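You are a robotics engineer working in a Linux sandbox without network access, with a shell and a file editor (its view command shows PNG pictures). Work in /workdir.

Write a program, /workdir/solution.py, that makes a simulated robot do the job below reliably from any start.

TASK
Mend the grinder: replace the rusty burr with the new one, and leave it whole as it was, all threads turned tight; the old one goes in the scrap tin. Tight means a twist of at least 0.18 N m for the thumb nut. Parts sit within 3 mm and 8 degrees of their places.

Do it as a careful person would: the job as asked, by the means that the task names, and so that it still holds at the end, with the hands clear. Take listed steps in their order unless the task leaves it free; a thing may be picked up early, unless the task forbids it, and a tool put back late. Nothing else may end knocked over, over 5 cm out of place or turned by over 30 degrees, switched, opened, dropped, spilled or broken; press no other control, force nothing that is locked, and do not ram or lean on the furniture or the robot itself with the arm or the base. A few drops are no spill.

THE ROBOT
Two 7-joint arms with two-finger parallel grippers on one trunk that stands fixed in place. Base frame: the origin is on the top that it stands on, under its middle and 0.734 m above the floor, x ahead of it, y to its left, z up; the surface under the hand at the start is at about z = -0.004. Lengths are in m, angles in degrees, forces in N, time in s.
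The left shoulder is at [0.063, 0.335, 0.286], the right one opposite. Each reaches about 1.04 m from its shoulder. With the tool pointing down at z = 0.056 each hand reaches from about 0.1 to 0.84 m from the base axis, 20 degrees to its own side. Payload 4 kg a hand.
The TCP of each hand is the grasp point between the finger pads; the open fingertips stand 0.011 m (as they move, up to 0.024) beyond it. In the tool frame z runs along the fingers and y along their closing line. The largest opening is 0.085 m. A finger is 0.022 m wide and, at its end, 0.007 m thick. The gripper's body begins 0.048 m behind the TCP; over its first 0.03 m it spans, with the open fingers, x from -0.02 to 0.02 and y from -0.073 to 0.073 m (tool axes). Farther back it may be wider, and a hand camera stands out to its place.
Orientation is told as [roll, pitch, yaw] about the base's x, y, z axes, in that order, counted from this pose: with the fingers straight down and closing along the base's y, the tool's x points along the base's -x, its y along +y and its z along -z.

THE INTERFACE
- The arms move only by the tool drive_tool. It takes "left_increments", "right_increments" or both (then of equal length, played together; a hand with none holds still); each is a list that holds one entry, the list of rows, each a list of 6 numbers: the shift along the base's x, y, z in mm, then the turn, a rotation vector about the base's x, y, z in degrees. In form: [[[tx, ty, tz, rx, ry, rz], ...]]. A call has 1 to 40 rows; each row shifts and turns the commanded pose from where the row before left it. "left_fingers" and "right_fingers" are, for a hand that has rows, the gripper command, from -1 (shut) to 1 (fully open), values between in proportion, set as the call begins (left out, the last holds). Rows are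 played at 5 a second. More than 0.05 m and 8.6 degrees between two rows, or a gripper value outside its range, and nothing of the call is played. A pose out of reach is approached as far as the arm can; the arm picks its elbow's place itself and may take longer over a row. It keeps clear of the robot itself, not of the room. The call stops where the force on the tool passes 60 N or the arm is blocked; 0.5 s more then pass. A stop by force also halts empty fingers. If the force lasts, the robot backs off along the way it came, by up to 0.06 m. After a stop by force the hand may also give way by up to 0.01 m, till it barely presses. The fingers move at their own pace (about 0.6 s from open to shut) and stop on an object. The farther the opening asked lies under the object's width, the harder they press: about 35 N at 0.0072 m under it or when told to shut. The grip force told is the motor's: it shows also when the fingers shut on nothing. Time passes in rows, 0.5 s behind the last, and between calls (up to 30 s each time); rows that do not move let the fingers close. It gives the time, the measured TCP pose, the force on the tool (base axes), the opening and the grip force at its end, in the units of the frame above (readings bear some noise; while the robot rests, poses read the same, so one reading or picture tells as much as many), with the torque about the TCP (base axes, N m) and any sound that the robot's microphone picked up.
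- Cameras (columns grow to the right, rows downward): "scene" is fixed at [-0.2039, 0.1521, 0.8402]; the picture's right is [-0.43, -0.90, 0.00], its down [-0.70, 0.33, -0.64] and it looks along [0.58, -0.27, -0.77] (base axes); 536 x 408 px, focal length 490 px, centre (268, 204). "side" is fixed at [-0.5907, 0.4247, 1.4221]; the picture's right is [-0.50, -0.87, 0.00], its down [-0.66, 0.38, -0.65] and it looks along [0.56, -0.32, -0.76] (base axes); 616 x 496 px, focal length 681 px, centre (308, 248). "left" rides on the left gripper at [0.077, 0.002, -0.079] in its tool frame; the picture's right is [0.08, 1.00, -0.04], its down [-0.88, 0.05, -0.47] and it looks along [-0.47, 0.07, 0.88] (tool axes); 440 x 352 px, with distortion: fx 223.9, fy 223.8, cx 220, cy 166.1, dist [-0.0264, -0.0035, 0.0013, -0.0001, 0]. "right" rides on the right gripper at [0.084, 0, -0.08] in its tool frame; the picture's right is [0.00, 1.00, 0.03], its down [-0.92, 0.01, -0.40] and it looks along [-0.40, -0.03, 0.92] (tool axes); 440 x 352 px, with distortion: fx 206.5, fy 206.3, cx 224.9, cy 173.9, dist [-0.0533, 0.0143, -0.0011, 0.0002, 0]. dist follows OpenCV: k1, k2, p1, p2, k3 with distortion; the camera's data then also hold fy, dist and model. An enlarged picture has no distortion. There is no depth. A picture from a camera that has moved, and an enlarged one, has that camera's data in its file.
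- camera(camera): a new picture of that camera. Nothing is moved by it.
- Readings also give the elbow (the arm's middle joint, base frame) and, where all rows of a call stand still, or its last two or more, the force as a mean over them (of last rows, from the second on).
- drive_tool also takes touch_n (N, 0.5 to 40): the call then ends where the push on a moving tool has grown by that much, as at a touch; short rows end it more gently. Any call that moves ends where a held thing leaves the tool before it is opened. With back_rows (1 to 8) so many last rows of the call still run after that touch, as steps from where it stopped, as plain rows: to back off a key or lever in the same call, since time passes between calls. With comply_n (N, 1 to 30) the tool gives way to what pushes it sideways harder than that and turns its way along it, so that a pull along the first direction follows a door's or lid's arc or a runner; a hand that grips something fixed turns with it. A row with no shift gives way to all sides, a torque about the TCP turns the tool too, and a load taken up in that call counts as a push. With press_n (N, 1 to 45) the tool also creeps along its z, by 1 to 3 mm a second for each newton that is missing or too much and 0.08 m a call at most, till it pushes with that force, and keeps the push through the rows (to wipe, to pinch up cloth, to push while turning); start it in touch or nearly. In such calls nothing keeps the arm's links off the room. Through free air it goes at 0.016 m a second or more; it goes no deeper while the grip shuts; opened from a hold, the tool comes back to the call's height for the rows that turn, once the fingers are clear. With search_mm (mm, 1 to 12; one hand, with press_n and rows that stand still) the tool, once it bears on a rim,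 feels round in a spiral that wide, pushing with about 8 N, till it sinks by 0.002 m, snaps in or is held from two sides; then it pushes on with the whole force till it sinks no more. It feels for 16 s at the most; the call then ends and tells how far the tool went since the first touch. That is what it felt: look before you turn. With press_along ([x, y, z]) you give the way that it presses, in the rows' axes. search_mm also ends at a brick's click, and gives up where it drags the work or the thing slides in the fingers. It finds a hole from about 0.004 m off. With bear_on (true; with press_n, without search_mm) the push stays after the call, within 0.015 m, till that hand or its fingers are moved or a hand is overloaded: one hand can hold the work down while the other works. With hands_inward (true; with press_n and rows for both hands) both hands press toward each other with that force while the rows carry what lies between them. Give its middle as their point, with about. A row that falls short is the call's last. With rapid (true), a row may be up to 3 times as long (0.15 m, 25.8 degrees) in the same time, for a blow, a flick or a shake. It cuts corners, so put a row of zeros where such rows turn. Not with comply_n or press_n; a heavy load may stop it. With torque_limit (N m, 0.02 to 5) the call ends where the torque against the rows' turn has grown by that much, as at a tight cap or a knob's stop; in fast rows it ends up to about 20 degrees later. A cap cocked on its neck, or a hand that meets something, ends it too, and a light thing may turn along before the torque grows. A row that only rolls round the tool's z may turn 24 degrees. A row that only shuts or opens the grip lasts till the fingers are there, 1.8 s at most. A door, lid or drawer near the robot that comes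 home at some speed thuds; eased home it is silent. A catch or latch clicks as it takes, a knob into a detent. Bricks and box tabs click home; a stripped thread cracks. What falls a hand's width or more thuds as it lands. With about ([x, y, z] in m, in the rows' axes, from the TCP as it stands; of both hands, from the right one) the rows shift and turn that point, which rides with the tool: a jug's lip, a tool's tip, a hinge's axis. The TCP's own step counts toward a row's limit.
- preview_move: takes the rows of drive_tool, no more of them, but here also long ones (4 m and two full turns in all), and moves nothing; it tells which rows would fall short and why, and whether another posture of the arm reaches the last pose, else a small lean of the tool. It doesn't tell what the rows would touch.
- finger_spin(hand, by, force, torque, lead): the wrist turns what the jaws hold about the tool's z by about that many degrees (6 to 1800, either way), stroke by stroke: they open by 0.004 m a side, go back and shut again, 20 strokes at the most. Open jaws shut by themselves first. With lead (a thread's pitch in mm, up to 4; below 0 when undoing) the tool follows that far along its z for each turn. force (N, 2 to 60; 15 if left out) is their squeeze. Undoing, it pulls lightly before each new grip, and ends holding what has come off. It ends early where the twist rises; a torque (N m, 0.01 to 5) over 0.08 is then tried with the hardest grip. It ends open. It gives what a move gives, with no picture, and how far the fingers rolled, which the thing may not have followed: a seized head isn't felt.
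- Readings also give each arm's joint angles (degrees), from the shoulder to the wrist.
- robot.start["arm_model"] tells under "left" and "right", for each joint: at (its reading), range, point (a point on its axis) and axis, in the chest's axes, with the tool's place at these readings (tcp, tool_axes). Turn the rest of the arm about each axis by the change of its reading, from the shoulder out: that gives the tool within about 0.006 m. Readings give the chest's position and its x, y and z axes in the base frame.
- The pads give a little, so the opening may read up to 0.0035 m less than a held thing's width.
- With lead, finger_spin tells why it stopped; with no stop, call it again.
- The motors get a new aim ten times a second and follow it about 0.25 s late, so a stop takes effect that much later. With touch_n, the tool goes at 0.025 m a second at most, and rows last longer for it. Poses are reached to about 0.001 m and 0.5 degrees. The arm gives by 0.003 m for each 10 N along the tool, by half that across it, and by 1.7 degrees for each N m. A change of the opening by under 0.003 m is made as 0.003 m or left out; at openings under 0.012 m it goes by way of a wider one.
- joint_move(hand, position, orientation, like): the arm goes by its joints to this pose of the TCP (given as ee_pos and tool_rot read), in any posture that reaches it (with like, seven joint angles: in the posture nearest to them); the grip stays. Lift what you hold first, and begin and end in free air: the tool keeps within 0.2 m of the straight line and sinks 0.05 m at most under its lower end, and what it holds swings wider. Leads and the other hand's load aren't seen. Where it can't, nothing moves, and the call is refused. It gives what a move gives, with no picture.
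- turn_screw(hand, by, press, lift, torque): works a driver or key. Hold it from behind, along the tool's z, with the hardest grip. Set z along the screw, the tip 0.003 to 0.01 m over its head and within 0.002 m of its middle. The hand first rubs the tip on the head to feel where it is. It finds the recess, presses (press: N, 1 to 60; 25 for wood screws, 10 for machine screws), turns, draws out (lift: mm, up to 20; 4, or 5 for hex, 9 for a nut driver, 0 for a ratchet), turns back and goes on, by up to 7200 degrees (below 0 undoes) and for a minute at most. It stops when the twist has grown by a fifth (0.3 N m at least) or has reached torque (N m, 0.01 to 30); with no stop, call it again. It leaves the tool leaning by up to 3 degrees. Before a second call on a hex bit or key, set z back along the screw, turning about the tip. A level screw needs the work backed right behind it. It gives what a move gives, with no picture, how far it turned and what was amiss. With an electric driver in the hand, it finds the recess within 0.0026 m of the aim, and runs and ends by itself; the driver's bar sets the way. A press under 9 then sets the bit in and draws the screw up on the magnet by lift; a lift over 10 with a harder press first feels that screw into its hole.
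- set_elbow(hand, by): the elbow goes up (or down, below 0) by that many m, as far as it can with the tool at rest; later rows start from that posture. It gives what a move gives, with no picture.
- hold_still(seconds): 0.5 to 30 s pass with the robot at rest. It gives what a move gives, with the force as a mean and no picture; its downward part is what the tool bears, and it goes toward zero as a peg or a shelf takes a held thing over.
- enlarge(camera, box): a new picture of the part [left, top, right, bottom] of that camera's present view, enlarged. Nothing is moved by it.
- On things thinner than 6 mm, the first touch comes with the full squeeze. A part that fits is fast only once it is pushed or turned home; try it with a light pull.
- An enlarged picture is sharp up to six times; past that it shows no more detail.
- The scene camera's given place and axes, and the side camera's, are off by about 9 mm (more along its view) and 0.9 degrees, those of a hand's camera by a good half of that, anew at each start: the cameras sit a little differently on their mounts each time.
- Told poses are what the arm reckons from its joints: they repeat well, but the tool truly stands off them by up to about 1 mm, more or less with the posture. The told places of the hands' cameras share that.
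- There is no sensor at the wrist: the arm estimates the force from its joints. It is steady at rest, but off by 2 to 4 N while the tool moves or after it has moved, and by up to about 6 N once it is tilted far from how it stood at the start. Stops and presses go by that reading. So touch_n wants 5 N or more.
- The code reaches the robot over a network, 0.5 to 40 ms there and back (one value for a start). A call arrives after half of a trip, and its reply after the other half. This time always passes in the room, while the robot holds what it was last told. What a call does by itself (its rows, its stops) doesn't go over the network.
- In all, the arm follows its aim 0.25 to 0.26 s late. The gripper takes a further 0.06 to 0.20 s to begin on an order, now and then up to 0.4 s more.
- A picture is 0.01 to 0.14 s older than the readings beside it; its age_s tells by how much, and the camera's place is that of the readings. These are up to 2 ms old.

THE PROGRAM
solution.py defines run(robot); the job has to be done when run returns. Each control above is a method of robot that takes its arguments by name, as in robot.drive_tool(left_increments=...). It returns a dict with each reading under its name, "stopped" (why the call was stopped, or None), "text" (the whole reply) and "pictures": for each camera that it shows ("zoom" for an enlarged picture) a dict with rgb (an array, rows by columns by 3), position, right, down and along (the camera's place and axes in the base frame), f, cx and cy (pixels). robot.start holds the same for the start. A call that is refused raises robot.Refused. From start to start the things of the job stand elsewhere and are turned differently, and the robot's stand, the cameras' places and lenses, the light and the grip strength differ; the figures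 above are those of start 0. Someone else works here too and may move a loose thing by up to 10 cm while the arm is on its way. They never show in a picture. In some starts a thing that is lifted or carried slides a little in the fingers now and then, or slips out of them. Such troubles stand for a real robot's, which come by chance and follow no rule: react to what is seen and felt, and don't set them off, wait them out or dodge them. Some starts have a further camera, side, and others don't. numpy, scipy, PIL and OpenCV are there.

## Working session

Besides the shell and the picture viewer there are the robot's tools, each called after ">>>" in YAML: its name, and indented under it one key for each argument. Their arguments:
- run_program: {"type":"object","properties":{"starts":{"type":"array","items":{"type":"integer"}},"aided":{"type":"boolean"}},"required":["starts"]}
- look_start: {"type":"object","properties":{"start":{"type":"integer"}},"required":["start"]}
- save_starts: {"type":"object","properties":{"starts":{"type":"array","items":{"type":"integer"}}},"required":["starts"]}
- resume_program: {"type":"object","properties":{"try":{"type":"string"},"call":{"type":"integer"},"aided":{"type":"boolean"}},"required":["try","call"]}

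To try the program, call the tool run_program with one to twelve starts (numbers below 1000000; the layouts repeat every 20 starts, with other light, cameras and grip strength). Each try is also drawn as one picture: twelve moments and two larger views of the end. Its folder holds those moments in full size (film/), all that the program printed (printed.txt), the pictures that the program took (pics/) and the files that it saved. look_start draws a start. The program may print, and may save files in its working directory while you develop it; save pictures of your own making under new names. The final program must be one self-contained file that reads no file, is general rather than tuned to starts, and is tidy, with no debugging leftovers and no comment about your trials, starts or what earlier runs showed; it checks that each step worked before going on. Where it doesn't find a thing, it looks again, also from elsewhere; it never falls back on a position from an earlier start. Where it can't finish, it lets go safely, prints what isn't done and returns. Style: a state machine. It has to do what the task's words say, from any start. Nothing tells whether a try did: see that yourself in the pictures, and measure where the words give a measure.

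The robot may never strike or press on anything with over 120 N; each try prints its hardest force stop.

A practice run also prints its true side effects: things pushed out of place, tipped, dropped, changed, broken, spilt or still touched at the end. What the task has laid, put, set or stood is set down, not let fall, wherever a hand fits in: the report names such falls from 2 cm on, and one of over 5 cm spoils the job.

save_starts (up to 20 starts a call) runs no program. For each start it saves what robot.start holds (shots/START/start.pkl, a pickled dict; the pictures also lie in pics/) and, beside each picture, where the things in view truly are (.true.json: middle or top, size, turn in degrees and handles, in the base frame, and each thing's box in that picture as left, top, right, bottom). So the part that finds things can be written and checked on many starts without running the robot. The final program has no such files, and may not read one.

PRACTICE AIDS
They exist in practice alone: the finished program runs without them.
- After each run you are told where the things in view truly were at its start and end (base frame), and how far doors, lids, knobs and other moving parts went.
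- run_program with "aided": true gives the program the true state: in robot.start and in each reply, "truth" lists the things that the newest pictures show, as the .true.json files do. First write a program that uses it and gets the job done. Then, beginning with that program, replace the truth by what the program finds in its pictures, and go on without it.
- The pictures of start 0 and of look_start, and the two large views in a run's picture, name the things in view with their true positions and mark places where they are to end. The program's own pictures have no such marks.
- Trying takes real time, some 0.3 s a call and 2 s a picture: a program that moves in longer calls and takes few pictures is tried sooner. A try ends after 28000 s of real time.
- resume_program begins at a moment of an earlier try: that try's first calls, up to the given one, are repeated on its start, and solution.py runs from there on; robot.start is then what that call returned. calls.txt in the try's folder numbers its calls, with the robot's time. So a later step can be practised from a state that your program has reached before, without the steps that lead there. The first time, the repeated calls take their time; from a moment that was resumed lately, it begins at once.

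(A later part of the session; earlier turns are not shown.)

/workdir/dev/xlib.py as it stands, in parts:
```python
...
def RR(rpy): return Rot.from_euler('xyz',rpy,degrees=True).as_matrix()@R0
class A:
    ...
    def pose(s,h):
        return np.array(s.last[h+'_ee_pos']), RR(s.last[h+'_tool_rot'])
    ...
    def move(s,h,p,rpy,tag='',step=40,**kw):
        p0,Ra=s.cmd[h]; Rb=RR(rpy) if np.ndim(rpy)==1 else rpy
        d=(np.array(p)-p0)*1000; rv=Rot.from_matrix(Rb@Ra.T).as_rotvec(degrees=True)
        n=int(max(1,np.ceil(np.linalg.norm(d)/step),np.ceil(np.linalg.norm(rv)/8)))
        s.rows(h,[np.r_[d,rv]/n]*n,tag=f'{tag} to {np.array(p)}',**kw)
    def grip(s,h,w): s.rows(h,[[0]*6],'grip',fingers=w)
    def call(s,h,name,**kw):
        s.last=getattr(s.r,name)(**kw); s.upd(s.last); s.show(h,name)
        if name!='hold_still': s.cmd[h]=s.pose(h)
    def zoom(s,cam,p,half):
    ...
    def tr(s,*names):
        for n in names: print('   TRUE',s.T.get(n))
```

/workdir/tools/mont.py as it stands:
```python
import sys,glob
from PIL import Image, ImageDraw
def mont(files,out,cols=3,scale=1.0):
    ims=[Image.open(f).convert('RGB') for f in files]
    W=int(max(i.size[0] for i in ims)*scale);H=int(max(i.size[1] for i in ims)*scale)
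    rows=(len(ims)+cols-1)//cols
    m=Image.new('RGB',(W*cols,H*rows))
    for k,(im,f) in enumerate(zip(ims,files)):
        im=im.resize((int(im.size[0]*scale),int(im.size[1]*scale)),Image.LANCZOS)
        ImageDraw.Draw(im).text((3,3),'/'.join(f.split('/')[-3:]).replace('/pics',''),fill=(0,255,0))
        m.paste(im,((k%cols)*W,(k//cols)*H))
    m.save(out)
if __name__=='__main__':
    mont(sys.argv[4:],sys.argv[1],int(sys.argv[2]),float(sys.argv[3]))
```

>>> resume_program:
  try: "runs/005_start0"
  call: 52
  aided: true

```text
start 0: the program ran to its end; ended at 275 s after 37 calls; force stops 0; side effects: none; picture: runs/006_start0/film.png
truly, at the start (base frame, m): grinder base middle [0.201, -0.014, 0.088], turned -57.0 degrees; burr middle [0.248, 0.098, 0.015], turned -84.0 degrees; brass hopper middle [0.201, -0.014, 0.118], turned -57.0 degrees; grinder crank middle [0.223, -0.048, 0.173], turned -57.0 degrees; thumb nut middle [0.201, -0.014, 0.178], turned -57.0 degrees; rusty burr middle [0.201, -0.014, 0.098], turned -57.0 degrees; scrap top [0.273, -0.336, 0.0], turned -83.0 degrees; grinder leaflet middle [0.467, -0.178, 0.129], turned -80.0 degrees; scrap tin middle [0.273, -0.336, 0.008], turned -83.0 degrees
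truly, at the end (base frame, m): grinder base middle [0.201, -0.014, 0.088], turned -57.0 degrees; burr middle [0.248, 0.098, 0.015], turned -84.0 degrees; brass hopper middle [0.201, -0.014, 0.118], turned -57.0 degrees; grinder crank middle [0.329, 0.09, 0.011], turned -91.0 degrees; thumb nut middle [0.301, 0.179, 0.005], turned -78.0 degrees; rusty burr middle [0.201, -0.015, 0.098], turned -57.0 degrees; scrap top [0.273, -0.336, 0.0], turned -83.0 degrees; grinder leaflet middle [0.467, -0.178, 0.129], turned -80.0 degrees; scrap tin middle [0.273, -0.336, 0.008], turned -83.0 degrees
-0.0141, 0.183] [0.1, 0.1, -56.9] F [1.1, 0.8, 1.3] M [0.15, 0.32, -0.07] w 0.0195 34.7  
up t 258.5 [0.2011, -0.0141, 0.1884] [0.1, 0.1, -56.9] F [0.9, 0.3, -1.7] M [0.13, 0.09, -0.01] w 0.0195 34.7  
up t 259.4 [0.2011, -0.0143, 0.1935] [0.1, 0.1, -56.9] F [1.2, 0.9, -2.0] M [0.06, 0.14, -0.01] w 0.0195 34.5  
up t 260.5 [0.2012, -0.0142, 0.1985] [0.1, 0.1, -56.9] F [1.3, 0.8, -1.4] M [0.11, 0.16, -0.05] w 0.0195 34.6  
up t 261.5 [0.201, -0.0143, 0.2034] [0.1, 0.1, -56.9] F [1.2, 1.5, -1.0] M [0.03, 0.11, 0.01] w 0.0195 34.3  
up t 262.4 [0.2008, -0.0141, 0.2088] [0.1, 0.1, -56.9] F [1.0, 1.2, -1.5] M [0.14, 0.16, -0.01] w 0.0195 34.9  
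   TRUE {'name': 'grinder crank', 'centre': [0.223, -0.048, 0.197], 'size': [0.099, 0.022, 0.03], 'yaw': -58.0, 'tilt': 4, 'foot_top_z': [0.178, 0.215]}
 to [ 0.201  -0.0143  0.24  ] t 263.3 [0.201, -0.0142, 0.2409] [0.1, 0.1, -56.9] F [-0.1, 1.0, -1.7] M [0.06, -0.02, 0.0] w 0.0195 35.2  
 to [0.33 0.13 0.24] t 265.1 [0.3296, 0.1306, 0.2407] [0.1, 0.1, -56.9] F [1.1, 0.6, -1.2] M [0.13, 0.28, 0.08] w 0.0195 34.7  
 to [0.33 0.13 0.04] t 266.7 [0.3291, 0.1303, 0.0403] [0.2, 0.0, -89.8] F [0.8, 1.3, 0.4] M [0.11, 0.11, -0.02] w 0.0195 34.7  
[72.2, 40.4, 50.8, 128.5, -56.0, 37.2, -69.7]
 to [0.33 0.13 0.01] t 269.7 [0.3301, 0.1297, 0.0211] [0.2, 0.0, -89.8] F [1.6, 1.2, 2.4] M [0.12, 0.35, 0.02] w 0.0195 35.1 stopped in row 12 (left hand): the force on the tool changed by as much as was asked; the commanded pose now lies on the row's line, as far along as the tool got ["stopped in row 12 (left hand): the force on the tool changed by as much as was asked; the commanded pose now lies on the row's line, as far along as the tool got"]
   TRUE {'name': 'grinder crank', 'centre': [0.329, 0.09, 0.011], 'size': [0.099, 0.022, 0.03], 'yaw': -91.0, 'tilt': 0, 'foot_top_z': [-0.004, 0.027]}
grip t 270.9 [0.3301, 0.1298, 0.0211] [0.2, 0.0, -89.8] F [1.6, 1.5, 2.4] M [0.07, 0.34, 0.0] w 0.0452 0.0  
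 to [0.33 0.13 0.07] t 271.9 [0.33, 0.1301, 0.0704] [-0.1, 0.0, -90.3] F [0.7, 1.6, -1.3] M [0.01, 0.16, -0.13] w 0.0452 0.1  
   TRUE {'name': 'grinder crank', 'centre': [0.329, 0.09, 0.011], 'size': [0.099, 0.022, 0.03], 'yaw': -91.0, 'tilt': 0, 'foot_top_z': [-0.004, 0.027]}
 to [0.33 0.13 0.24] t 273.5 [0.3299, 0.1308, 0.2399] [-0.1, 0.0, -90.3] F [0.4, 1.5, -1.9] M [0.06, 0.05, 0.04] w 0.0452 0.1  
 to [ 0.201  -0.0143  0.24  ] t 275.2 [0.2008, -0.014, 0.24] [-0.1, -0.1, -57.3] F [2.1, 2.4, -0.8] M [-0.14, 0.33, -0.03] w 0.0452 0.1
```

```bash
cd /workdir && head -16 runs/006_start0/printed.txt | cut -c1-200; tail -1 runs/006_start0/calls.txt; python3 tools/mont.py pics/a.png 4 0.9 runs/006_start0/pics/*zoom.png
```

```text
 to [ 0.201  -0.0143  0.24  ] t 241.3 [0.2015, -0.015, 0.2403] [0.0, 0.0, -57.0] F [1.4, 1.2, -1.3] M [0.1, 0.17, -0.02] w 0.024 19.8  
   TRUE {'name': 'thumb nut', 'centre': [0.202, -0.016, 0.222], 'size': [0.025, 0.025, 0.018], 'yaw': -78.0, 'tilt': 1, 'foot_top_z': [0.213, 0.232]}
 to [0.3  0.18 0.24] t 243.3 [0.3001, 0.1801, 0.2395] [0.1, 0.1, -56.9] F [-0.1, -0.2, -1.8] M [0.21, -0.05, 0.1] w 0.024 19.7  
 to [0.3  0.18 0.04] t 244.8 [0.3007, 0.1797, 0.0397] [0.1, 0.0, -56.9] F [0.9, 1.1, 0.2] M [0.05, -0.04, 0.09] w 0.024 19.8  
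[71.9, 39.8, 56.8, 137.8, -64.5, 36.3, -86.1]
 to [0.3   0.18  0.015] t 247.5 [0.3006, 0.1795, 0.0231] [0.1, 0.0, -57.0] F [0.2, 0.7, 1.2] M [0.27, 0.1, 0.07] w 0.024 20.2 stopped in row 11 (left hand): the force on the tool changed by as much as
grip t 248.4 [0.3005, 0.1795, 0.023] [0.1, 0.0, -57.0] F [0.4, 0.4, 0.9] M [0.26, 0.11, 0.06] w 0.0452 0.0  
 to [0.3  0.18 0.07] t 249.3 [0.3002, 0.1802, 0.0702] [0.1, -0.1, -57.0] F [0.7, 1.5, -1.7] M [0.11, 0.18, 0.12] w 0.0452 0.1  
   TRUE {'name': 'thumb nut', 'centre': [0.301, 0.179, 0.005], 'size': [0.025, 0.025, 0.018], 'yaw': -78.0, 'tilt': 0, 'foot_top_z': [-0.004, 0.014]}
 to [0.3  0.18 0.24] t 250.9 [0.2997, 0.181, 0.2402] [0.2, -0.1, -56.9] F [0.7, 0.9, -1.8] M [0.14, 0.18, 0.08] w 0.0452 0.1  
 to [ 0.201  -0.0143  0.24  ] t 253.4 [0.2018, -0.0135, 0.24] [0.1, 0.1, -57.0] F [0.9, 1.7, -0.4] M [-0.02, 0.12, -0.01] w 0.0452 0.1  
 to [ 0.201  -0.0143  0.2   ] t 255.1 [0.2011, -0.0146, 0.2002] [0.1, 0.1, -57.0] F [1.5, 1.2, 0.2] M [0.15, 0.18, 0.09] w 0.0452 0.1  
 to [ 0.201  -0.0143  0.183 ] t 255.9 [0.2012, -0.0139, 0.1833] [0.1, 0.1, -56.9] F [1.3, 0.4, 1.2] M [0.19, 0.19, -0.02] w 0.0452 0.0  
grip t 257.6 [0.2012, -0.0141, 0.183] [0.1, 0.1, -56.9] F [1.1, 0.8, 1.3] M [0.15, 0.32, -0.07] w 0.0195 34.7  
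up t 258.5 [0.2011, -0.0141, 0.1884] [0.1, 0.1, -56.9] F [0.9, 0.3, -1.7] M [0.13, 0.09, -0.01] w 0.0195 34.7  
up t 259.4 [0.2011, -0.0143, 0.1935] [0.1, 0.1, -56.9] F [1.2, 0.9, -2.0] M [0.06, 0.14, -0.01] w 0.0195 34.5  
89 275.2 s drive_tool
```

View /workdir/pics/a.png

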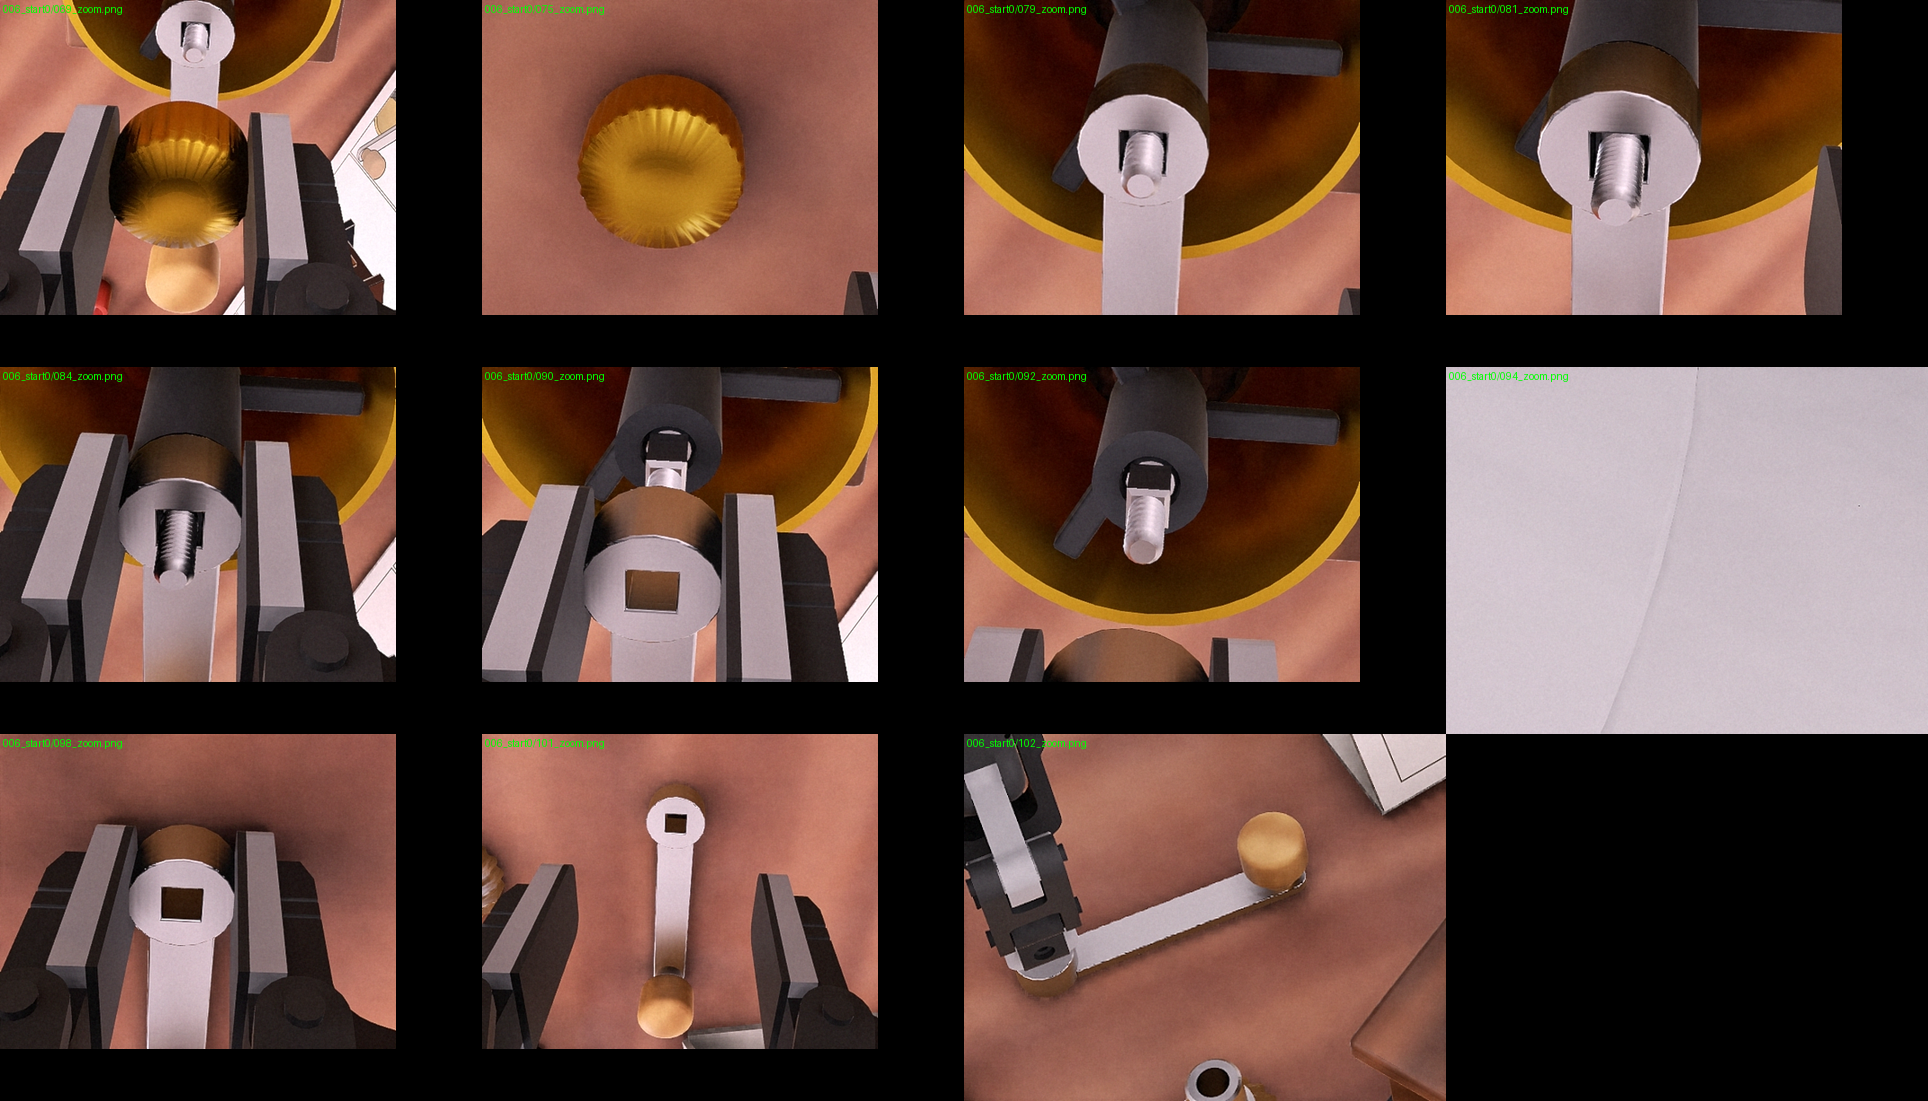

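```bash
cd /workdir && cat > solution.py <<'EOF'
import sys; sys.path.insert(0,'/workdir/dev')
from xlib import *
def run(robot):
    a=A(robot); h='left'
    g=np.array([0.201,-0.0143,0]); yaw=-57; Z=np.array([0,0,1.]); tz=-0.004
    t=time.time()
    a.call(h,'joint_move',hand=h,position=list(g+Z*0.3),orientation=[0,0,yaw],like=[17.0, 35.5, -78.1, 105.3, 37.0, 70.7, 130.1]); print(a.last['left_joint angles'])
    a.move(h,g+Z*0.2,[0,0,yaw],fingers=0.032)
    a.move(h,g+Z*0.168,[0,0,yaw],step=5,touch_n=6)
    a.zoom('left',g+Z*.15,0.04)
    a.grip(h,0.0)
    a.move(h,g+Z*0.18,[0,0,yaw],step=2)
    a.tr('brass hopper','grinder base')
    a.move(h,g+Z*0.22,[0,0,yaw],step=5)
    a.zoom('scene',g+Z*.15,0.08)
    a.move(h,g+Z*0.29,[0,0,yaw],step=10)
    a.zoom('left',g+Z*.26,0.06)
    a.zoom('scene',g+Z*.18,0.1)
    a.tr('brass hopper','grinder base')
    ph=np.array([0.22,0.2,0])
    a.move(h,ph+Z*0.29,[0,0,yaw])
    ph=np.array([0.38,0.25,0])
    a.move(h,ph+Z*0.29,[0,0,yaw])
    a.move(h,ph+Z*0.1,[0,0,yaw]); print(a.last['left_joint angles'])
    a.move(h,ph+Z*0.07,[0,0,yaw],step=2,touch_n=6)
    a.grip(h,0.032)
    a.move(h,ph+Z*0.14,[0,0,yaw])
    a.zoom('left',ph+Z*.05,0.06); a.tr('brass hopper')
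    a.move(h,ph+Z*0.24,[0,0,yaw])
    a.move(h,g+Z*0.24,[0,0,yaw])
    a.zoom('left',g+Z*.13,0.05)
    a.zoom('scene',g+Z*.13,0.06)
    yaw=-90
    for pitch in (-30,):
        R=RR([0,pitch,yaw]); z=R[:,2]
        a.move(h,g+Z*0.22-z*0.015,R,fingers=0.05)
        a.zoom('left',g+Z*.14,0.06)
        a.move(h,g+Z*0.14-z*0.015,R)
        a.zoom('left',g+Z*.13,0.06)
        robot.camera(camera='left')
        a.zoom('scene',g+Z*.15,0.08)
    a.call(h,'hold_still',seconds=0.5)
EOF
```

```text
(no output)
```

>>> resume_program:
  try: "runs/006_start0"
  call: 89
  aided: true

```text
start 0: the program ran to its end; ended at 319 s after 31 calls; force stops 0; side effects: none; picture: runs/007_start0/film.png
truly, at the start (base frame, m): grinder base middle [0.201, -0.014, 0.088], turned -57.0 degrees; burr middle [0.248, 0.098, 0.015], turned -84.0 degrees; brass hopper middle [0.201, -0.014, 0.118], turned -57.0 degrees; grinder crank middle [0.223, -0.048, 0.173], turned -57.0 degrees; thumb nut middle [0.201, -0.014, 0.178], turned -57.0 degrees; rusty burr middle [0.201, -0.014, 0.098], turned -57.0 degrees; scrap top [0.273, -0.336, 0.0], turned -83.0 degrees; grinder leaflet middle [0.467, -0.178, 0.129], turned -80.0 degrees; scrap tin middle [0.273, -0.336, 0.008], turned -83.0 degrees
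truly, at the end (base frame, m): grinder base middle [0.201, -0.014, 0.088], turned -57.0 degrees; burr middle [0.248, 0.098, 0.015], turned -84.0 degrees; brass hopper middle [0.38, 0.249, 0.035], turned -57.0 degrees; grinder crank middle [0.33, 0.09, 0.011], turned -90.0 degrees; thumb nut middle [0.301, 0.179, 0.005], turned -78.0 degrees; rusty burr middle [0.201, -0.015, 0.098], turned -57.0 degrees; scrap top [0.273, -0.336, 0.0], turned -83.0 degrees; grinder leaflet middle [0.467, -0.178, 0.129], turned -80.0 degrees; scrap tin middle [0.273, -0.336, 0.008], turned -83.0 degrees
0.2001, -0.0143, 0.2185] [-0.2, -0.1, -57.3] F [0.4, 1.8, -4.6] M [0.02, 0.11, -0.09] w 0.0187 34.7  
 to [ 0.201  -0.0143  0.29  ] t 301.8 [0.2006, -0.0145, 0.2892] [-0.2, -0.1, -57.3] F [0.1, -0.9, -5.5] M [0.34, -0.11, 0.03] w 0.0187 35.0  
   TRUE {'name': 'brass hopper', 'centre': [0.2, -0.015, 0.241], 'size': [0.085, 0.085, 0.078], 'yaw': -57.0, 'tilt': 0, 'foot_top_z': [0.201, 0.28]}
   TRUE {'name': 'grinder base', 'centre': [0.201, -0.014, 0.088], 'size': [0.127, 0.127, 0.184], 'yaw': -57.0, 'tilt': 0, 'foot_top_z': [-0.004, 0.181]}
 to [0.22 0.2  0.29] t 303.6 [0.2193, 0.2003, 0.2889] [-0.2, -0.2, -57.3] F [0.3, -0.5, -2.6] M [0.34, 0.02, -0.03] w 0.0187 34.7  
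 to [0.38 0.25 0.29] t 305.3 [0.3796, 0.2503, 0.2886] [-0.2, -0.1, -57.3] F [-1.2, 0.6, -4.4] M [0.17, -0.25, 0.03] w 0.0187 34.8  
 to [0.38 0.25 0.1 ] t 306.9 [0.3788, 0.2494, 0.0988] [-0.2, -0.1, -57.3] F [1.2, 0.7, -0.7] M [0.13, 0.28, 0.12] w 0.0187 34.9  
[-35.2, 65.9, -92.4, 123.6, 68.3, 78.6, 150.6]
 to [0.38 0.25 0.07] t 309.4 [0.3795, 0.2493, 0.0841] [-0.2, -0.1, -57.3] F [1.3, 1.4, -0.8] M [0.04, 0.09, 0.04] w 0.0187 35.7 stopped in row 10 (left hand): the force on the tool changed by as much as was asked; the commanded pose now lies on the row's line, as far along as the tool got ["stopped in row 10 (left hand): the force on the tool changed by as much as was asked; the commanded pose now lies on the row's line, as far along as the tool got"]
grip t 310.5 [0.3795, 0.2493, 0.0842] [-0.2, -0.1, -57.3] F [1.3, 1.5, 1.4] M [-0.1, 0.12, 0.01] w 0.0325 0.0  
 to [0.38 0.25 0.14] t 311.5 [0.3801, 0.2507, 0.1406] [0.3, 0.1, -56.8] F [0.1, 0.6, -1.1] M [0.2, -0.05, 0.01] w 0.0325 0.1  
   TRUE {'name': 'brass hopper', 'centre': [0.38, 0.249, 0.035], 'size': [0.085, 0.085, 0.078], 'yaw': -57.0, 'tilt': 0, 'foot_top_z': [-0.004, 0.075]}
 to [0.38 0.25 0.24] t 312.6 [0.3799, 0.2501, 0.24] [0.3, 0.0, -56.8] F [0.7, 0.6, -1.2] M [0.19, 0.09, 0.01] w 0.0325 0.0  
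 to [ 0.201  -0.0143  0.24  ] t 314.8 [0.2004, -0.0142, 0.2395] [0.5, 0.3, -56.8] F [1.2, 1.3, -1.1] M [0.04, 0.23, -0.01] w 0.0325 0.1  
 to [ 0.201  -0.0068  0.233 ] t 316.6 [0.2011, -0.0071, 0.2333] [0.1, -30.1, -89.9] F [2.5, 0.1, -0.8] M [0.08, 0.39, -0.18] w 0.0505 0.0  
 to [ 0.201  -0.0068  0.153 ] t 317.8 [0.2008, -0.0066, 0.1523] [0.0, -30.0, -89.8] F [1.0, 0.1, -0.1] M [0.12, 0.06, -0.07] w 0.0505 0.1  
hold_still t 318.9 [0.2009, -0.0065, 0.1525] [0.1, -29.9, -89.8] F [1.1, 0.0, -0.1] M [0.13, 0.08, -0.08] w 0.0505 0.1
```

```bash
cd /workdir && head -9 runs/007_start0/printed.txt | cut -c1-200; tail -1 runs/007_start0/calls.txt; python3 tools/mont.py pics/a.png 4 0.9 $(ls runs/007_start0/pics/*.png | grep -v '/000_')
```

```text
joint_move t 290.8 [0.2015, -0.0139, 0.3004] [0.1, 0.0, -56.8] F [-0.2, 0.6, -1.8] M [0.17, -0.01, -0.03] w 0.0452 0.0  
[13.8, 30.7, -83.5, 95.6, 30.9, 81.9, 135.8]
 to [ 0.201  -0.0143  0.2   ] t 292.1 [0.2006, -0.0139, 0.1992] [-0.2, -0.1, -57.3] F [0.6, 1.2, 0.4] M [-0.06, -0.03, -0.2] w 0.0325 0.0  
 to [ 0.201  -0.0143  0.168 ] t 294.7 [0.2008, -0.015, 0.1673] [-0.2, -0.2, -57.3] F [0.4, 2.1, 0.4] M [-0.15, 0.08, 0.04] w 0.0325 0.0  
grip t 295.8 [0.2016, -0.0145, 0.1671] [-0.1, -0.2, -57.2] F [2.7, 2.9, 0.0] M [-0.09, 0.03, 0.06] w 0.0187 35.6  
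 to [ 0.201  -0.0143  0.18  ] t 297.7 [0.2014, -0.0143, 0.1777] [0.0, -0.1, -57.2] F [3.4, 1.8, -4.6] M [0.0, -0.11, 0.07] w 0.0187 34.8  
   TRUE {'name': 'brass hopper', 'centre': [0.201, -0.014, 0.129], 'size': [0.085, 0.085, 0.078], 'yaw': -57.0, 'tilt': 0, 'foot_top_z': [0.09, 0.168]}
   TRUE {'name': 'grinder base', 'centre': [0.201, -0.014, 0.088], 'size': [0.127, 0.127, 0.184], 'yaw': -57.0, 'tilt': 0, 'foot_top_z': [-0.004, 0.181]}
 to [ 0.201  -0.0143  0.22  ] t 299.8 [0.2001, -0.0143, 0.2185] [-0.2, -0.1, -57.3] F [0.4, 1.8, -4.6] M [0.02, 0.11, -0.09] w 0.0187 34.7  
120 318.9 s hold_still
```

View /workdir/pics/a.png

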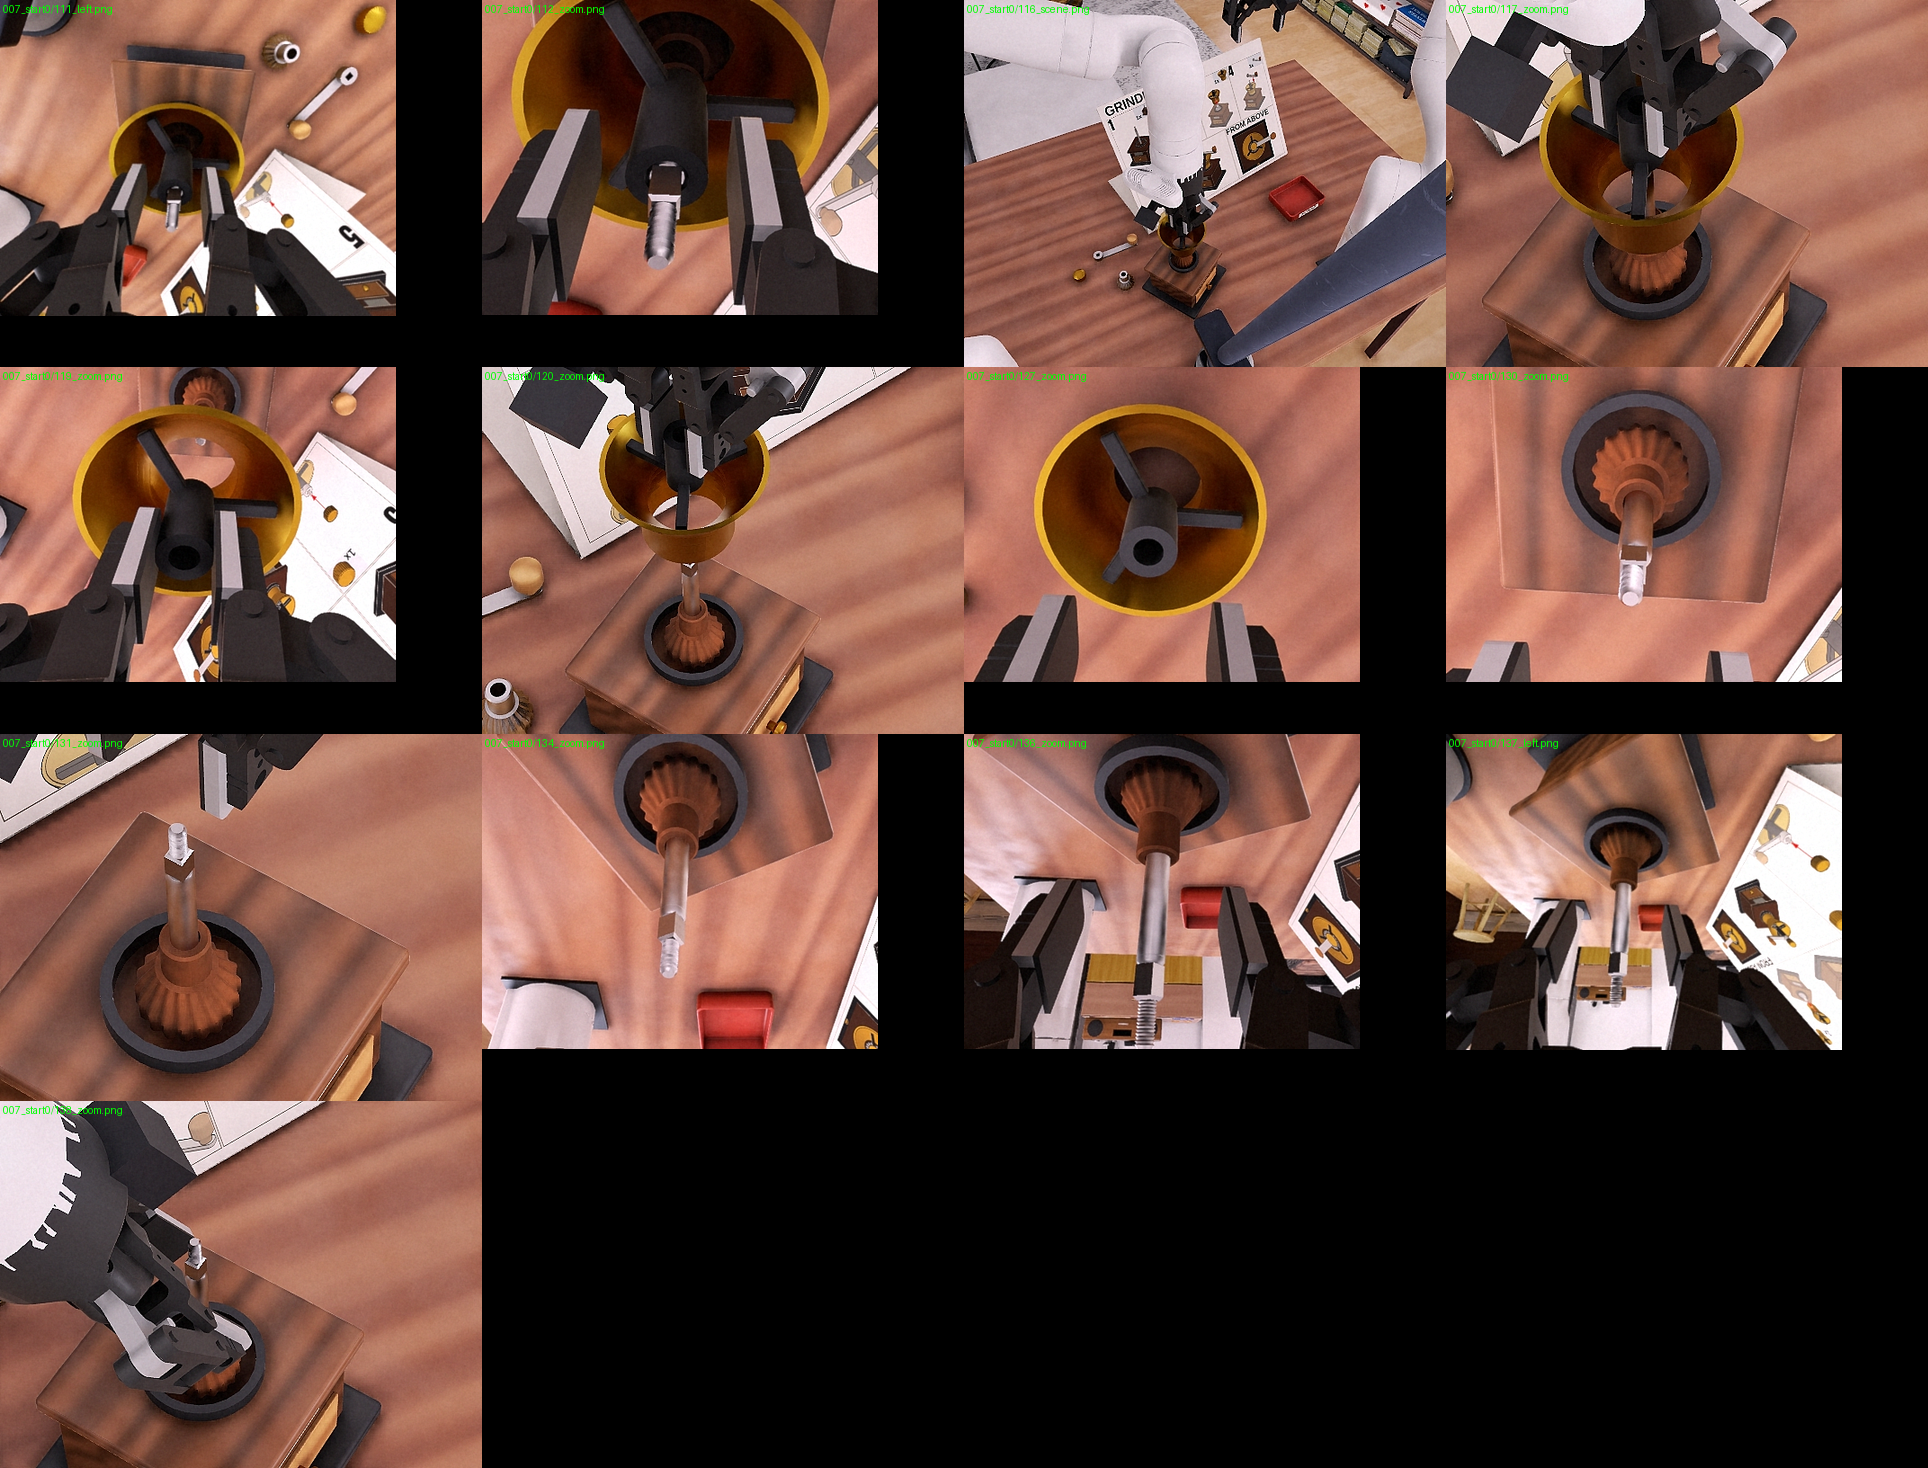

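```bash
cd /workdir && cat > solution.py <<'EOF'
import sys; sys.path.insert(0,'/workdir/dev')
from xlib import *
def run(robot):
    a=A(robot); h='left'
    g=np.array([0.2012,-0.0142,0]); yaw=-90; Z=np.array([0,0,1.]); tz=-0.004
    R=RR([0,-30,yaw]); z=R[:,2]
    a.move(h,g+Z*0.24-z*0.015,R,fingers=0.035)
    R=RR([0,30,yaw]); z=R[:,2]; o=-z*0.016
    a.move(h,g+Z*0.24+o,R); print(a.last['left_joint angles'])
    a.move(h,g+Z*0.20+o,R)
    a.zoom('left',g+Z*.13,0.04)
    a.move(h,g+Z*0.115+o,R,step=5,touch_n=6)
    a.zoom('left',g+Z*.115,0.04)
    a.grip(h,0)
    a.zoom('left',g+Z*.115,0.04)
    a.zoom('scene',g+Z*.15,0.08)
    a.move(h,g+Z*0.13+o,R,step=3)
    a.move(h,g+Z*0.24+o,R,step=8)
    a.zoom('left',g+Z*.23,0.03); a.tr('rusty burr')
    tin=np.array([0.273,-0.336,0])
    a.move(h,tin+Z*0.24+o,R)
    a.move(h,tin+Z*0.06+o,R)
    a.move(h,tin+Z*0.02+o,R,step=2,touch_n=6)
    a.grip(h,0.035)
    a.move(h,tin+Z*0.1+o,R)
    a.zoom('left',tin,0.06); a.tr('rusty burr')
    a.move(h,tin+Z*0.26+o,R)
    b=np.array([0.248,0.098,0])
    a.move(h,b+Z*0.26+o,R)
    R2=RR([0,30,60]); o2=-R2[:,2]*0.016
    a.move(h,b+Z*0.26+o,RR([0,30,-15]))
    a.move(h,b+Z*0.26+o2,R2); print(a.last['left_joint angles'])
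    a.move(h,b+Z*0.09+o2,R2); print(a.last['left_joint angles'])
    a.zoom('left',b+Z*.02,0.03)
    a.call(h,'hold_still',seconds=0.5)
EOF
```

```text
(no output)
```

>>> resume_program:
  try: "runs/007_start0"
  call: 120
  aided: true

```text
start 0: the program crashed; ended at 343 s after 20 calls; force stops 0; side effects: none; picture: runs/008_start0/film.png
truly, at the start (base frame, m): grinder base middle [0.201, -0.014, 0.088], turned -57.0 degrees; burr middle [0.248, 0.098, 0.015], turned -84.0 degrees; brass hopper middle [0.201, -0.014, 0.118], turned -57.0 degrees; grinder crank middle [0.223, -0.048, 0.173], turned -57.0 degrees; thumb nut middle [0.201, -0.014, 0.178], turned -57.0 degrees; rusty burr middle [0.201, -0.014, 0.098], turned -57.0 degrees; scrap top [0.273, -0.336, 0.0], turned -83.0 degrees; grinder leaflet middle [0.467, -0.178, 0.129], turned -80.0 degrees; scrap tin middle [0.273, -0.336, 0.008], turned -83.0 degrees
truly, at the end (base frame, m): grinder base middle [0.201, -0.014, 0.088], turned -57.0 degrees; burr middle [0.248, 0.098, 0.015], turned -84.0 degrees; brass hopper middle [0.38, 0.249, 0.035], turned -57.0 degrees; grinder crank middle [0.33, 0.09, 0.011], turned -90.0 degrees; thumb nut middle [0.301, 0.179, 0.005], turned -78.0 degrees; rusty burr middle [0.222, -0.109, 0.015], turned -53.0 degrees; scrap top [0.273, -0.336, 0.0], turned -83.0 degrees; scrap tin middle [0.273, -0.336, 0.008], turned -83.0 degrees; grinder leaflet middle [0.467, -0.178, 0.129], turned -80.0 degrees
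.0] w 0.0168 34.4  
 to [ 0.2012 -0.0222  0.1439] t 330.2 [0.2013, -0.0218, 0.1439] [0.0, 30.2, -90.1] F [0.8, 1.0, -2.2] M [0.16, 0.14, 0.24] w 0.0168 34.9  
 to [ 0.2012 -0.0222  0.2539] t 333.5 [0.202, -0.0222, 0.255] [0.0, 30.1, -90.1] F [-0.6, 0.6, -1.9] M [0.23, 0.04, -0.18] w 0.0168 33.8  
   TRUE {'name': 'rusty burr', 'centre': [0.201, -0.015, 0.224], 'size': [0.035, 0.035, 0.038], 'yaw': -57.0, 'tilt': 0, 'foot_top_z': [0.205, 0.243]}
 to [ 0.273  -0.344   0.2539] t 334.8 [0.2218, -0.1156, 0.2531] [0.2, 29.7, -89.8] F [-0.7, 2.0, -1.0] M [-0.06, -0.05, 0.05] w 0.0168 35.1  ['left hand out of reach, approached as far as the arm can: row 3 (row 3: joint 6, 7 at its end (1 is at the shoulder); short by 0.014 m and 0.0 degrees)']
 to [ 0.273  -0.344   0.0739] t 336.4 [0.222, -0.1159, 0.0727] [0.2, 29.8, -89.8] F [0.4, 1.1, -0.5] M [0.1, 0.04, -0.04] w 0.0168 35.2  
 to [ 0.273  -0.344   0.0339] t 340.2 [0.2222, -0.116, 0.0459] [0.2, 29.8, -89.8] F [1.1, 0.5, 2.3] M [0.12, 0.23, 0.2] w 0.0168 35.0 stopped in row 16 (left hand): the force on the tool changed by as much as was asked; the commanded pose now lies on the row's line, as far along as the tool got ["stopped in row 16 (left hand): the force on the tool changed by as much as was asked; the commanded pose now lies on the row's line, as far along as the tool got"]
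grip t 341.4 [0.2222, -0.116, 0.0459] [0.2, 29.8, -89.8] F [0.9, 0.2, 2.0] M [0.14, 0.21, 0.17] w 0.0352 0.1  
 to [ 0.273  -0.344   0.1139] t 343.2 [0.2395, -0.1952, 0.0697] [0.1, 29.6, -89.8] F [0.8, 1.2, 0.0] M [0.03, 0.16, 0.09] w 0.0352 0.1  ['left hand out of reach, approached as far as the arm can: row 3 (row 3: joint 6, 7 at its end (1 is at the shoulder); short by 0.02 m and 0.0 degrees)']
Traceback (most recent call last):
  File "solution.py", line 26, in run
    a.zoom('left',tin,0.06); a.tr('rusty burr')
    ~~~~~~^^^^^^^^^^^^^^^^^
  File "/workdir/dev/xlib.py", line 46, in zoom
    r=s.r.enlarge(camera=cam,box=[int(u-k*1.25),int(v-k),int(u+k*1.25),int(v+k)]); s.upd(r); return r
Refused: 467 is not a number from 0 to 352
```

```bash
cd /workdir && head -9 runs/008_start0/printed.txt | cut -c1-200; tail -3 runs/008_start0/calls.txt; cat > solution.py <<'EOF'
import sys; sys.path.insert(0,'/workdir/dev')
from xlib import *
def run(robot):
    a=A(robot); h='left'
    g=np.array([0.2012,-0.0142,0]); Z=np.array([0,0,1.]); tz=-0.004
    a.move(h,[0.24,-0.19,0.16],[0,15,-90])
    a.move(h,[0.24,-0.17,0.3],[0,0,-90])
    b=np.array([0.248,0.098,0])
    R=RR([0,30,120]); o=-R[:,2]*0.016
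    r=robot.preview_move(left_increments=[[[0,200,0,0,0,0],[0,0,0,0,0,-170]]]); print(r)
    r=robot.preview_move(left_increments=[[[-240,170,0,0,0,0],[0,0,0,0,0,-170]]]); print(r['text'])
    a.call(h,'joint_move',hand=h,position=list(b+Z*0.3+o),orientation=[0,30,120]); print(a.last['left_joint angles'])
    a.move(h,b+Z*0.09+o,R); print(a.last['left_joint angles'])
    a.zoom('left',b+Z*.02,0.03)
    a.move(h,b+Z*0.032+o,R,step=10)
    a.zoom('left',b+Z*.02,0.03)
    a.grip(h,0)
    a.move(h,b+Z*0.24+o,R); a.tr('burr')
    a.move(h,g+Z*0.24+o,R); print(a.last['left_joint angles'])
    a.move(h,g+Z*0.222+o,R)
    a.zoom('left',g+Z*.21,0.03); a.tr('burr')
    a.move(h,g+Z*0.11+o,R,step=3,touch_n=6)
    a.zoom('left',a.pose(h)[0]-o-Z*.01,0.03); a.tr('burr','grinder base')
    a.call(h,'hold_still',seconds=0.5)
EOF
```

```text
 to [ 0.2012 -0.0067  0.253 ] t 320.3 [0.2014, -0.0063, 0.2527] [0.0, -29.9, -89.8] F [1.9, -0.2, -2.6] M [0.03, 0.22, 0.02] w 0.0352 0.0  
 to [ 0.2012 -0.0222  0.2539] t 322.4 [0.2014, -0.0223, 0.2541] [-0.1, 30.3, -90.2] F [1.5, 1.3, 0.6] M [0.02, 0.21, 0.08] w 0.0352 0.0  
[41.9, 53.5, -73.2, 75.8, 39.3, 113.7, 157.7]
 to [ 0.2012 -0.0222  0.2139] t 323.1 [0.2014, -0.0221, 0.2136] [0.0, 30.3, -90.1] F [1.9, 1.5, 1.3] M [0.07, 0.31, 0.17] w 0.0352 0.1  
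 to [ 0.2012 -0.0222  0.1289] t 327.4 [0.2015, -0.022, 0.129] [0.0, 30.2, -90.2] F [0.5, -0.1, 1.7] M [0.14, -0.04, 0.01] w 0.0352 0.0  
grip t 328.5 [0.2015, -0.022, 0.1289] [0.0, 30.2, -90.1] F [0.3, 0.2, 1.9] M [0.12, -0.08, 0.0] w 0.0168 34.4  
 to [ 0.2012 -0.0222  0.1439] t 330.2 [0.2013, -0.0218, 0.1439] [0.0, 30.2, -90.1] F [0.8, 1.0, -2.2] M [0.16, 0.14, 0.24] w 0.0168 34.9  
 to [ 0.2012 -0.0222  0.2539] t 333.5 [0.202, -0.0222, 0.255] [0.0, 30.1, -90.1] F [-0.6, 0.6, -1.9] M [0.23, 0.04, -0.18] w 0.0168 33.8  
   TRUE {'name': 'rusty burr', 'centre': [0.201, -0.015, 0.224], 'size': [0.035, 0.035, 0.038], 'yaw': -57.0, 'tilt': 0, 'foot_top_z': [0.205, 0.243]}
137 340.2 s drive_tool
138 341.4 s drive_tool
139 343.2 s drive_tool
```

>>> resume_program:
  try: "runs/008_start0"
  call: 139
  aided: true

```text
start 0: the program ran to its end; ended at 368 s after 18 calls; force stops 0; side effects: none; picture: runs/009_start0/film.png
truly, at the start (base frame, m): grinder base middle [0.201, -0.014, 0.088], turned -57.0 degrees; burr middle [0.248, 0.098, 0.015], turned -84.0 degrees; brass hopper middle [0.201, -0.014, 0.118], turned -57.0 degrees; grinder crank middle [0.223, -0.048, 0.173], turned -57.0 degrees; thumb nut middle [0.201, -0.014, 0.178], turned -57.0 degrees; rusty burr middle [0.201, -0.014, 0.098], turned -57.0 degrees; scrap top [0.273, -0.336, 0.0], turned -83.0 degrees; grinder leaflet middle [0.467, -0.178, 0.129], turned -80.0 degrees; scrap tin middle [0.273, -0.336, 0.008], turned -83.0 degrees
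truly, at the end (base frame, m): grinder base middle [0.201, -0.014, 0.088], turned -57.0 degrees; burr middle [0.248, 0.098, 0.015], turned -84.0 degrees; brass hopper middle [0.38, 0.249, 0.035], turned -57.0 degrees; grinder crank middle [0.33, 0.09, 0.011], turned -90.0 degrees; thumb nut middle [0.301, 0.179, 0.005], turned -78.0 degrees; rusty burr middle [0.222, -0.109, 0.015], turned -57.0 degrees; scrap top [0.273, -0.336, 0.0], turned -83.0 degrees; grinder leaflet middle [0.467, -0.178, 0.129], turned -80.0 degrees; scrap tin middle [0.273, -0.336, 0.008], turned -83.0 degrees
centre': [0.273, -0.336, 0.008], 'size': [0.107, 0.085, 0.024], 'yaw': -83.0, 'tilt': 0, 'foot_top_z': [-0.004, 0.02]}], 'pictures': {}}
left hand would fall short: row 1, 2 (row 1: the arm would meet the robot's body; short by 0.023 m and 0.0 degrees; no clear posture reaches the last pose from here)
joint_move t 351.4 [0.2444, 0.1046, 0.314] [-0.1, 30.0, 120.1] F [-0.2, -0.8, -0.9] M [0.12, -0.07, 0.08] w 0.0352 0.1  
[-15.2, -28.2, -28.4, 128.9, -40.6, 60.3, 62.9]
 to [0.244  0.1049 0.1039] t 353.0 [0.2443, 0.1052, 0.2094] [0.0, 29.9, 120.0] F [0.8, -1.3, -0.9] M [0.27, -0.05, 0.1] w 0.0352 0.2  ['left hand out of reach, approached as far as the arm can: row 4 (row 4: joint 4 at its end (1 is at the shoulder); short by 0.035 m and 0.0 degrees)']
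[-24.9, -18.3, -46.1, 144.9, -58.0, 37.0, 82.2]
 to [0.244  0.1049 0.0459] t 353.8 [0.2442, 0.1053, 0.2084] [0.1, 29.9, 120.0] F [0.5, -1.1, -1.1] M [0.27, 0.02, 0.11] w 0.0352 0.0  ['left hand out of reach, approached as far as the arm can: row 1 (row 1: joint 4 at its end (1 is at the shoulder); short by 0.009 m and 0.0 degrees)']
grip t 354.9 [0.244, 0.1049, 0.2082] [0.1, 29.9, 120.0] F [0.5, -0.5, -1.8] M [0.16, -0.06, -0.02] w 0.0 26.5  
 to [0.244  0.1049 0.2539] t 356.7 [0.2446, 0.105, 0.4163] [-0.1, 29.8, 120.0] F [1.3, 0.5, -2.4] M [-0.09, 0.05, -0.13] w 0.0 25.7  
   TRUE {'name': 'burr', 'centre': [0.248, 0.098, 0.015], 'size': [0.035, 0.035, 0.038], 'yaw': -84.0, 'tilt': 0, 'foot_top_z': [-0.004, 0.034]}
 to [ 0.1972 -0.0073  0.2539] t 358.0 [0.197, -0.0073, 0.4158] [-0.2, 29.7, 120.0] F [0.7, 1.4, -1.1] M [-0.04, 0.0, -0.08] w 0.0 27.2  
[-27.3, -37.3, -44.2, 104.6, -45.8, 80.8, 42.9]
 to [ 0.1972 -0.0073  0.2359] t 358.8 [0.197, -0.0075, 0.398] [0.1, 29.9, 120.0] F [0.8, 0.5, 0.8] M [0.15, 0.22, 0.05] w 0.0 26.0  
   TRUE {'name': 'burr', 'centre': [0.248, 0.098, 0.015], 'size': [0.035, 0.035, 0.038], 'yaw': -84.0, 'tilt': 0, 'foot_top_z': [-0.004, 0.034]}
 to [ 0.1972 -0.0073  0.1239] t 366.9 [0.1976, -0.0068, 0.288] [0.1, 29.9, 120.0] F [2.4, -1.3, 1.1] M [0.38, 0.32, -0.02] w 0.0 27.0  
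   TRUE {'name': 'burr', 'centre': [0.248, 0.098, 0.015], 'size': [0.035, 0.035, 0.038], 'yaw': -84.0, 'tilt': 0, 'foot_top_z': [-0.004, 0.034]}
   TRUE {'name': 'grinder base', 'centre': [0.201, -0.014, 0.088], 'size': [0.127, 0.127, 0.184], 'yaw': -57.0, 'tilt': 0, 'foot_top_z': [-0.004, 0.181]}
hold_still t 368.0 [0.1976, -0.007, 0.2883] [0.1, 29.9, 120.0] F [2.5, -1.4, 1.2] M [0.39, 0.34, -0.03] w 0.0 26.4
```

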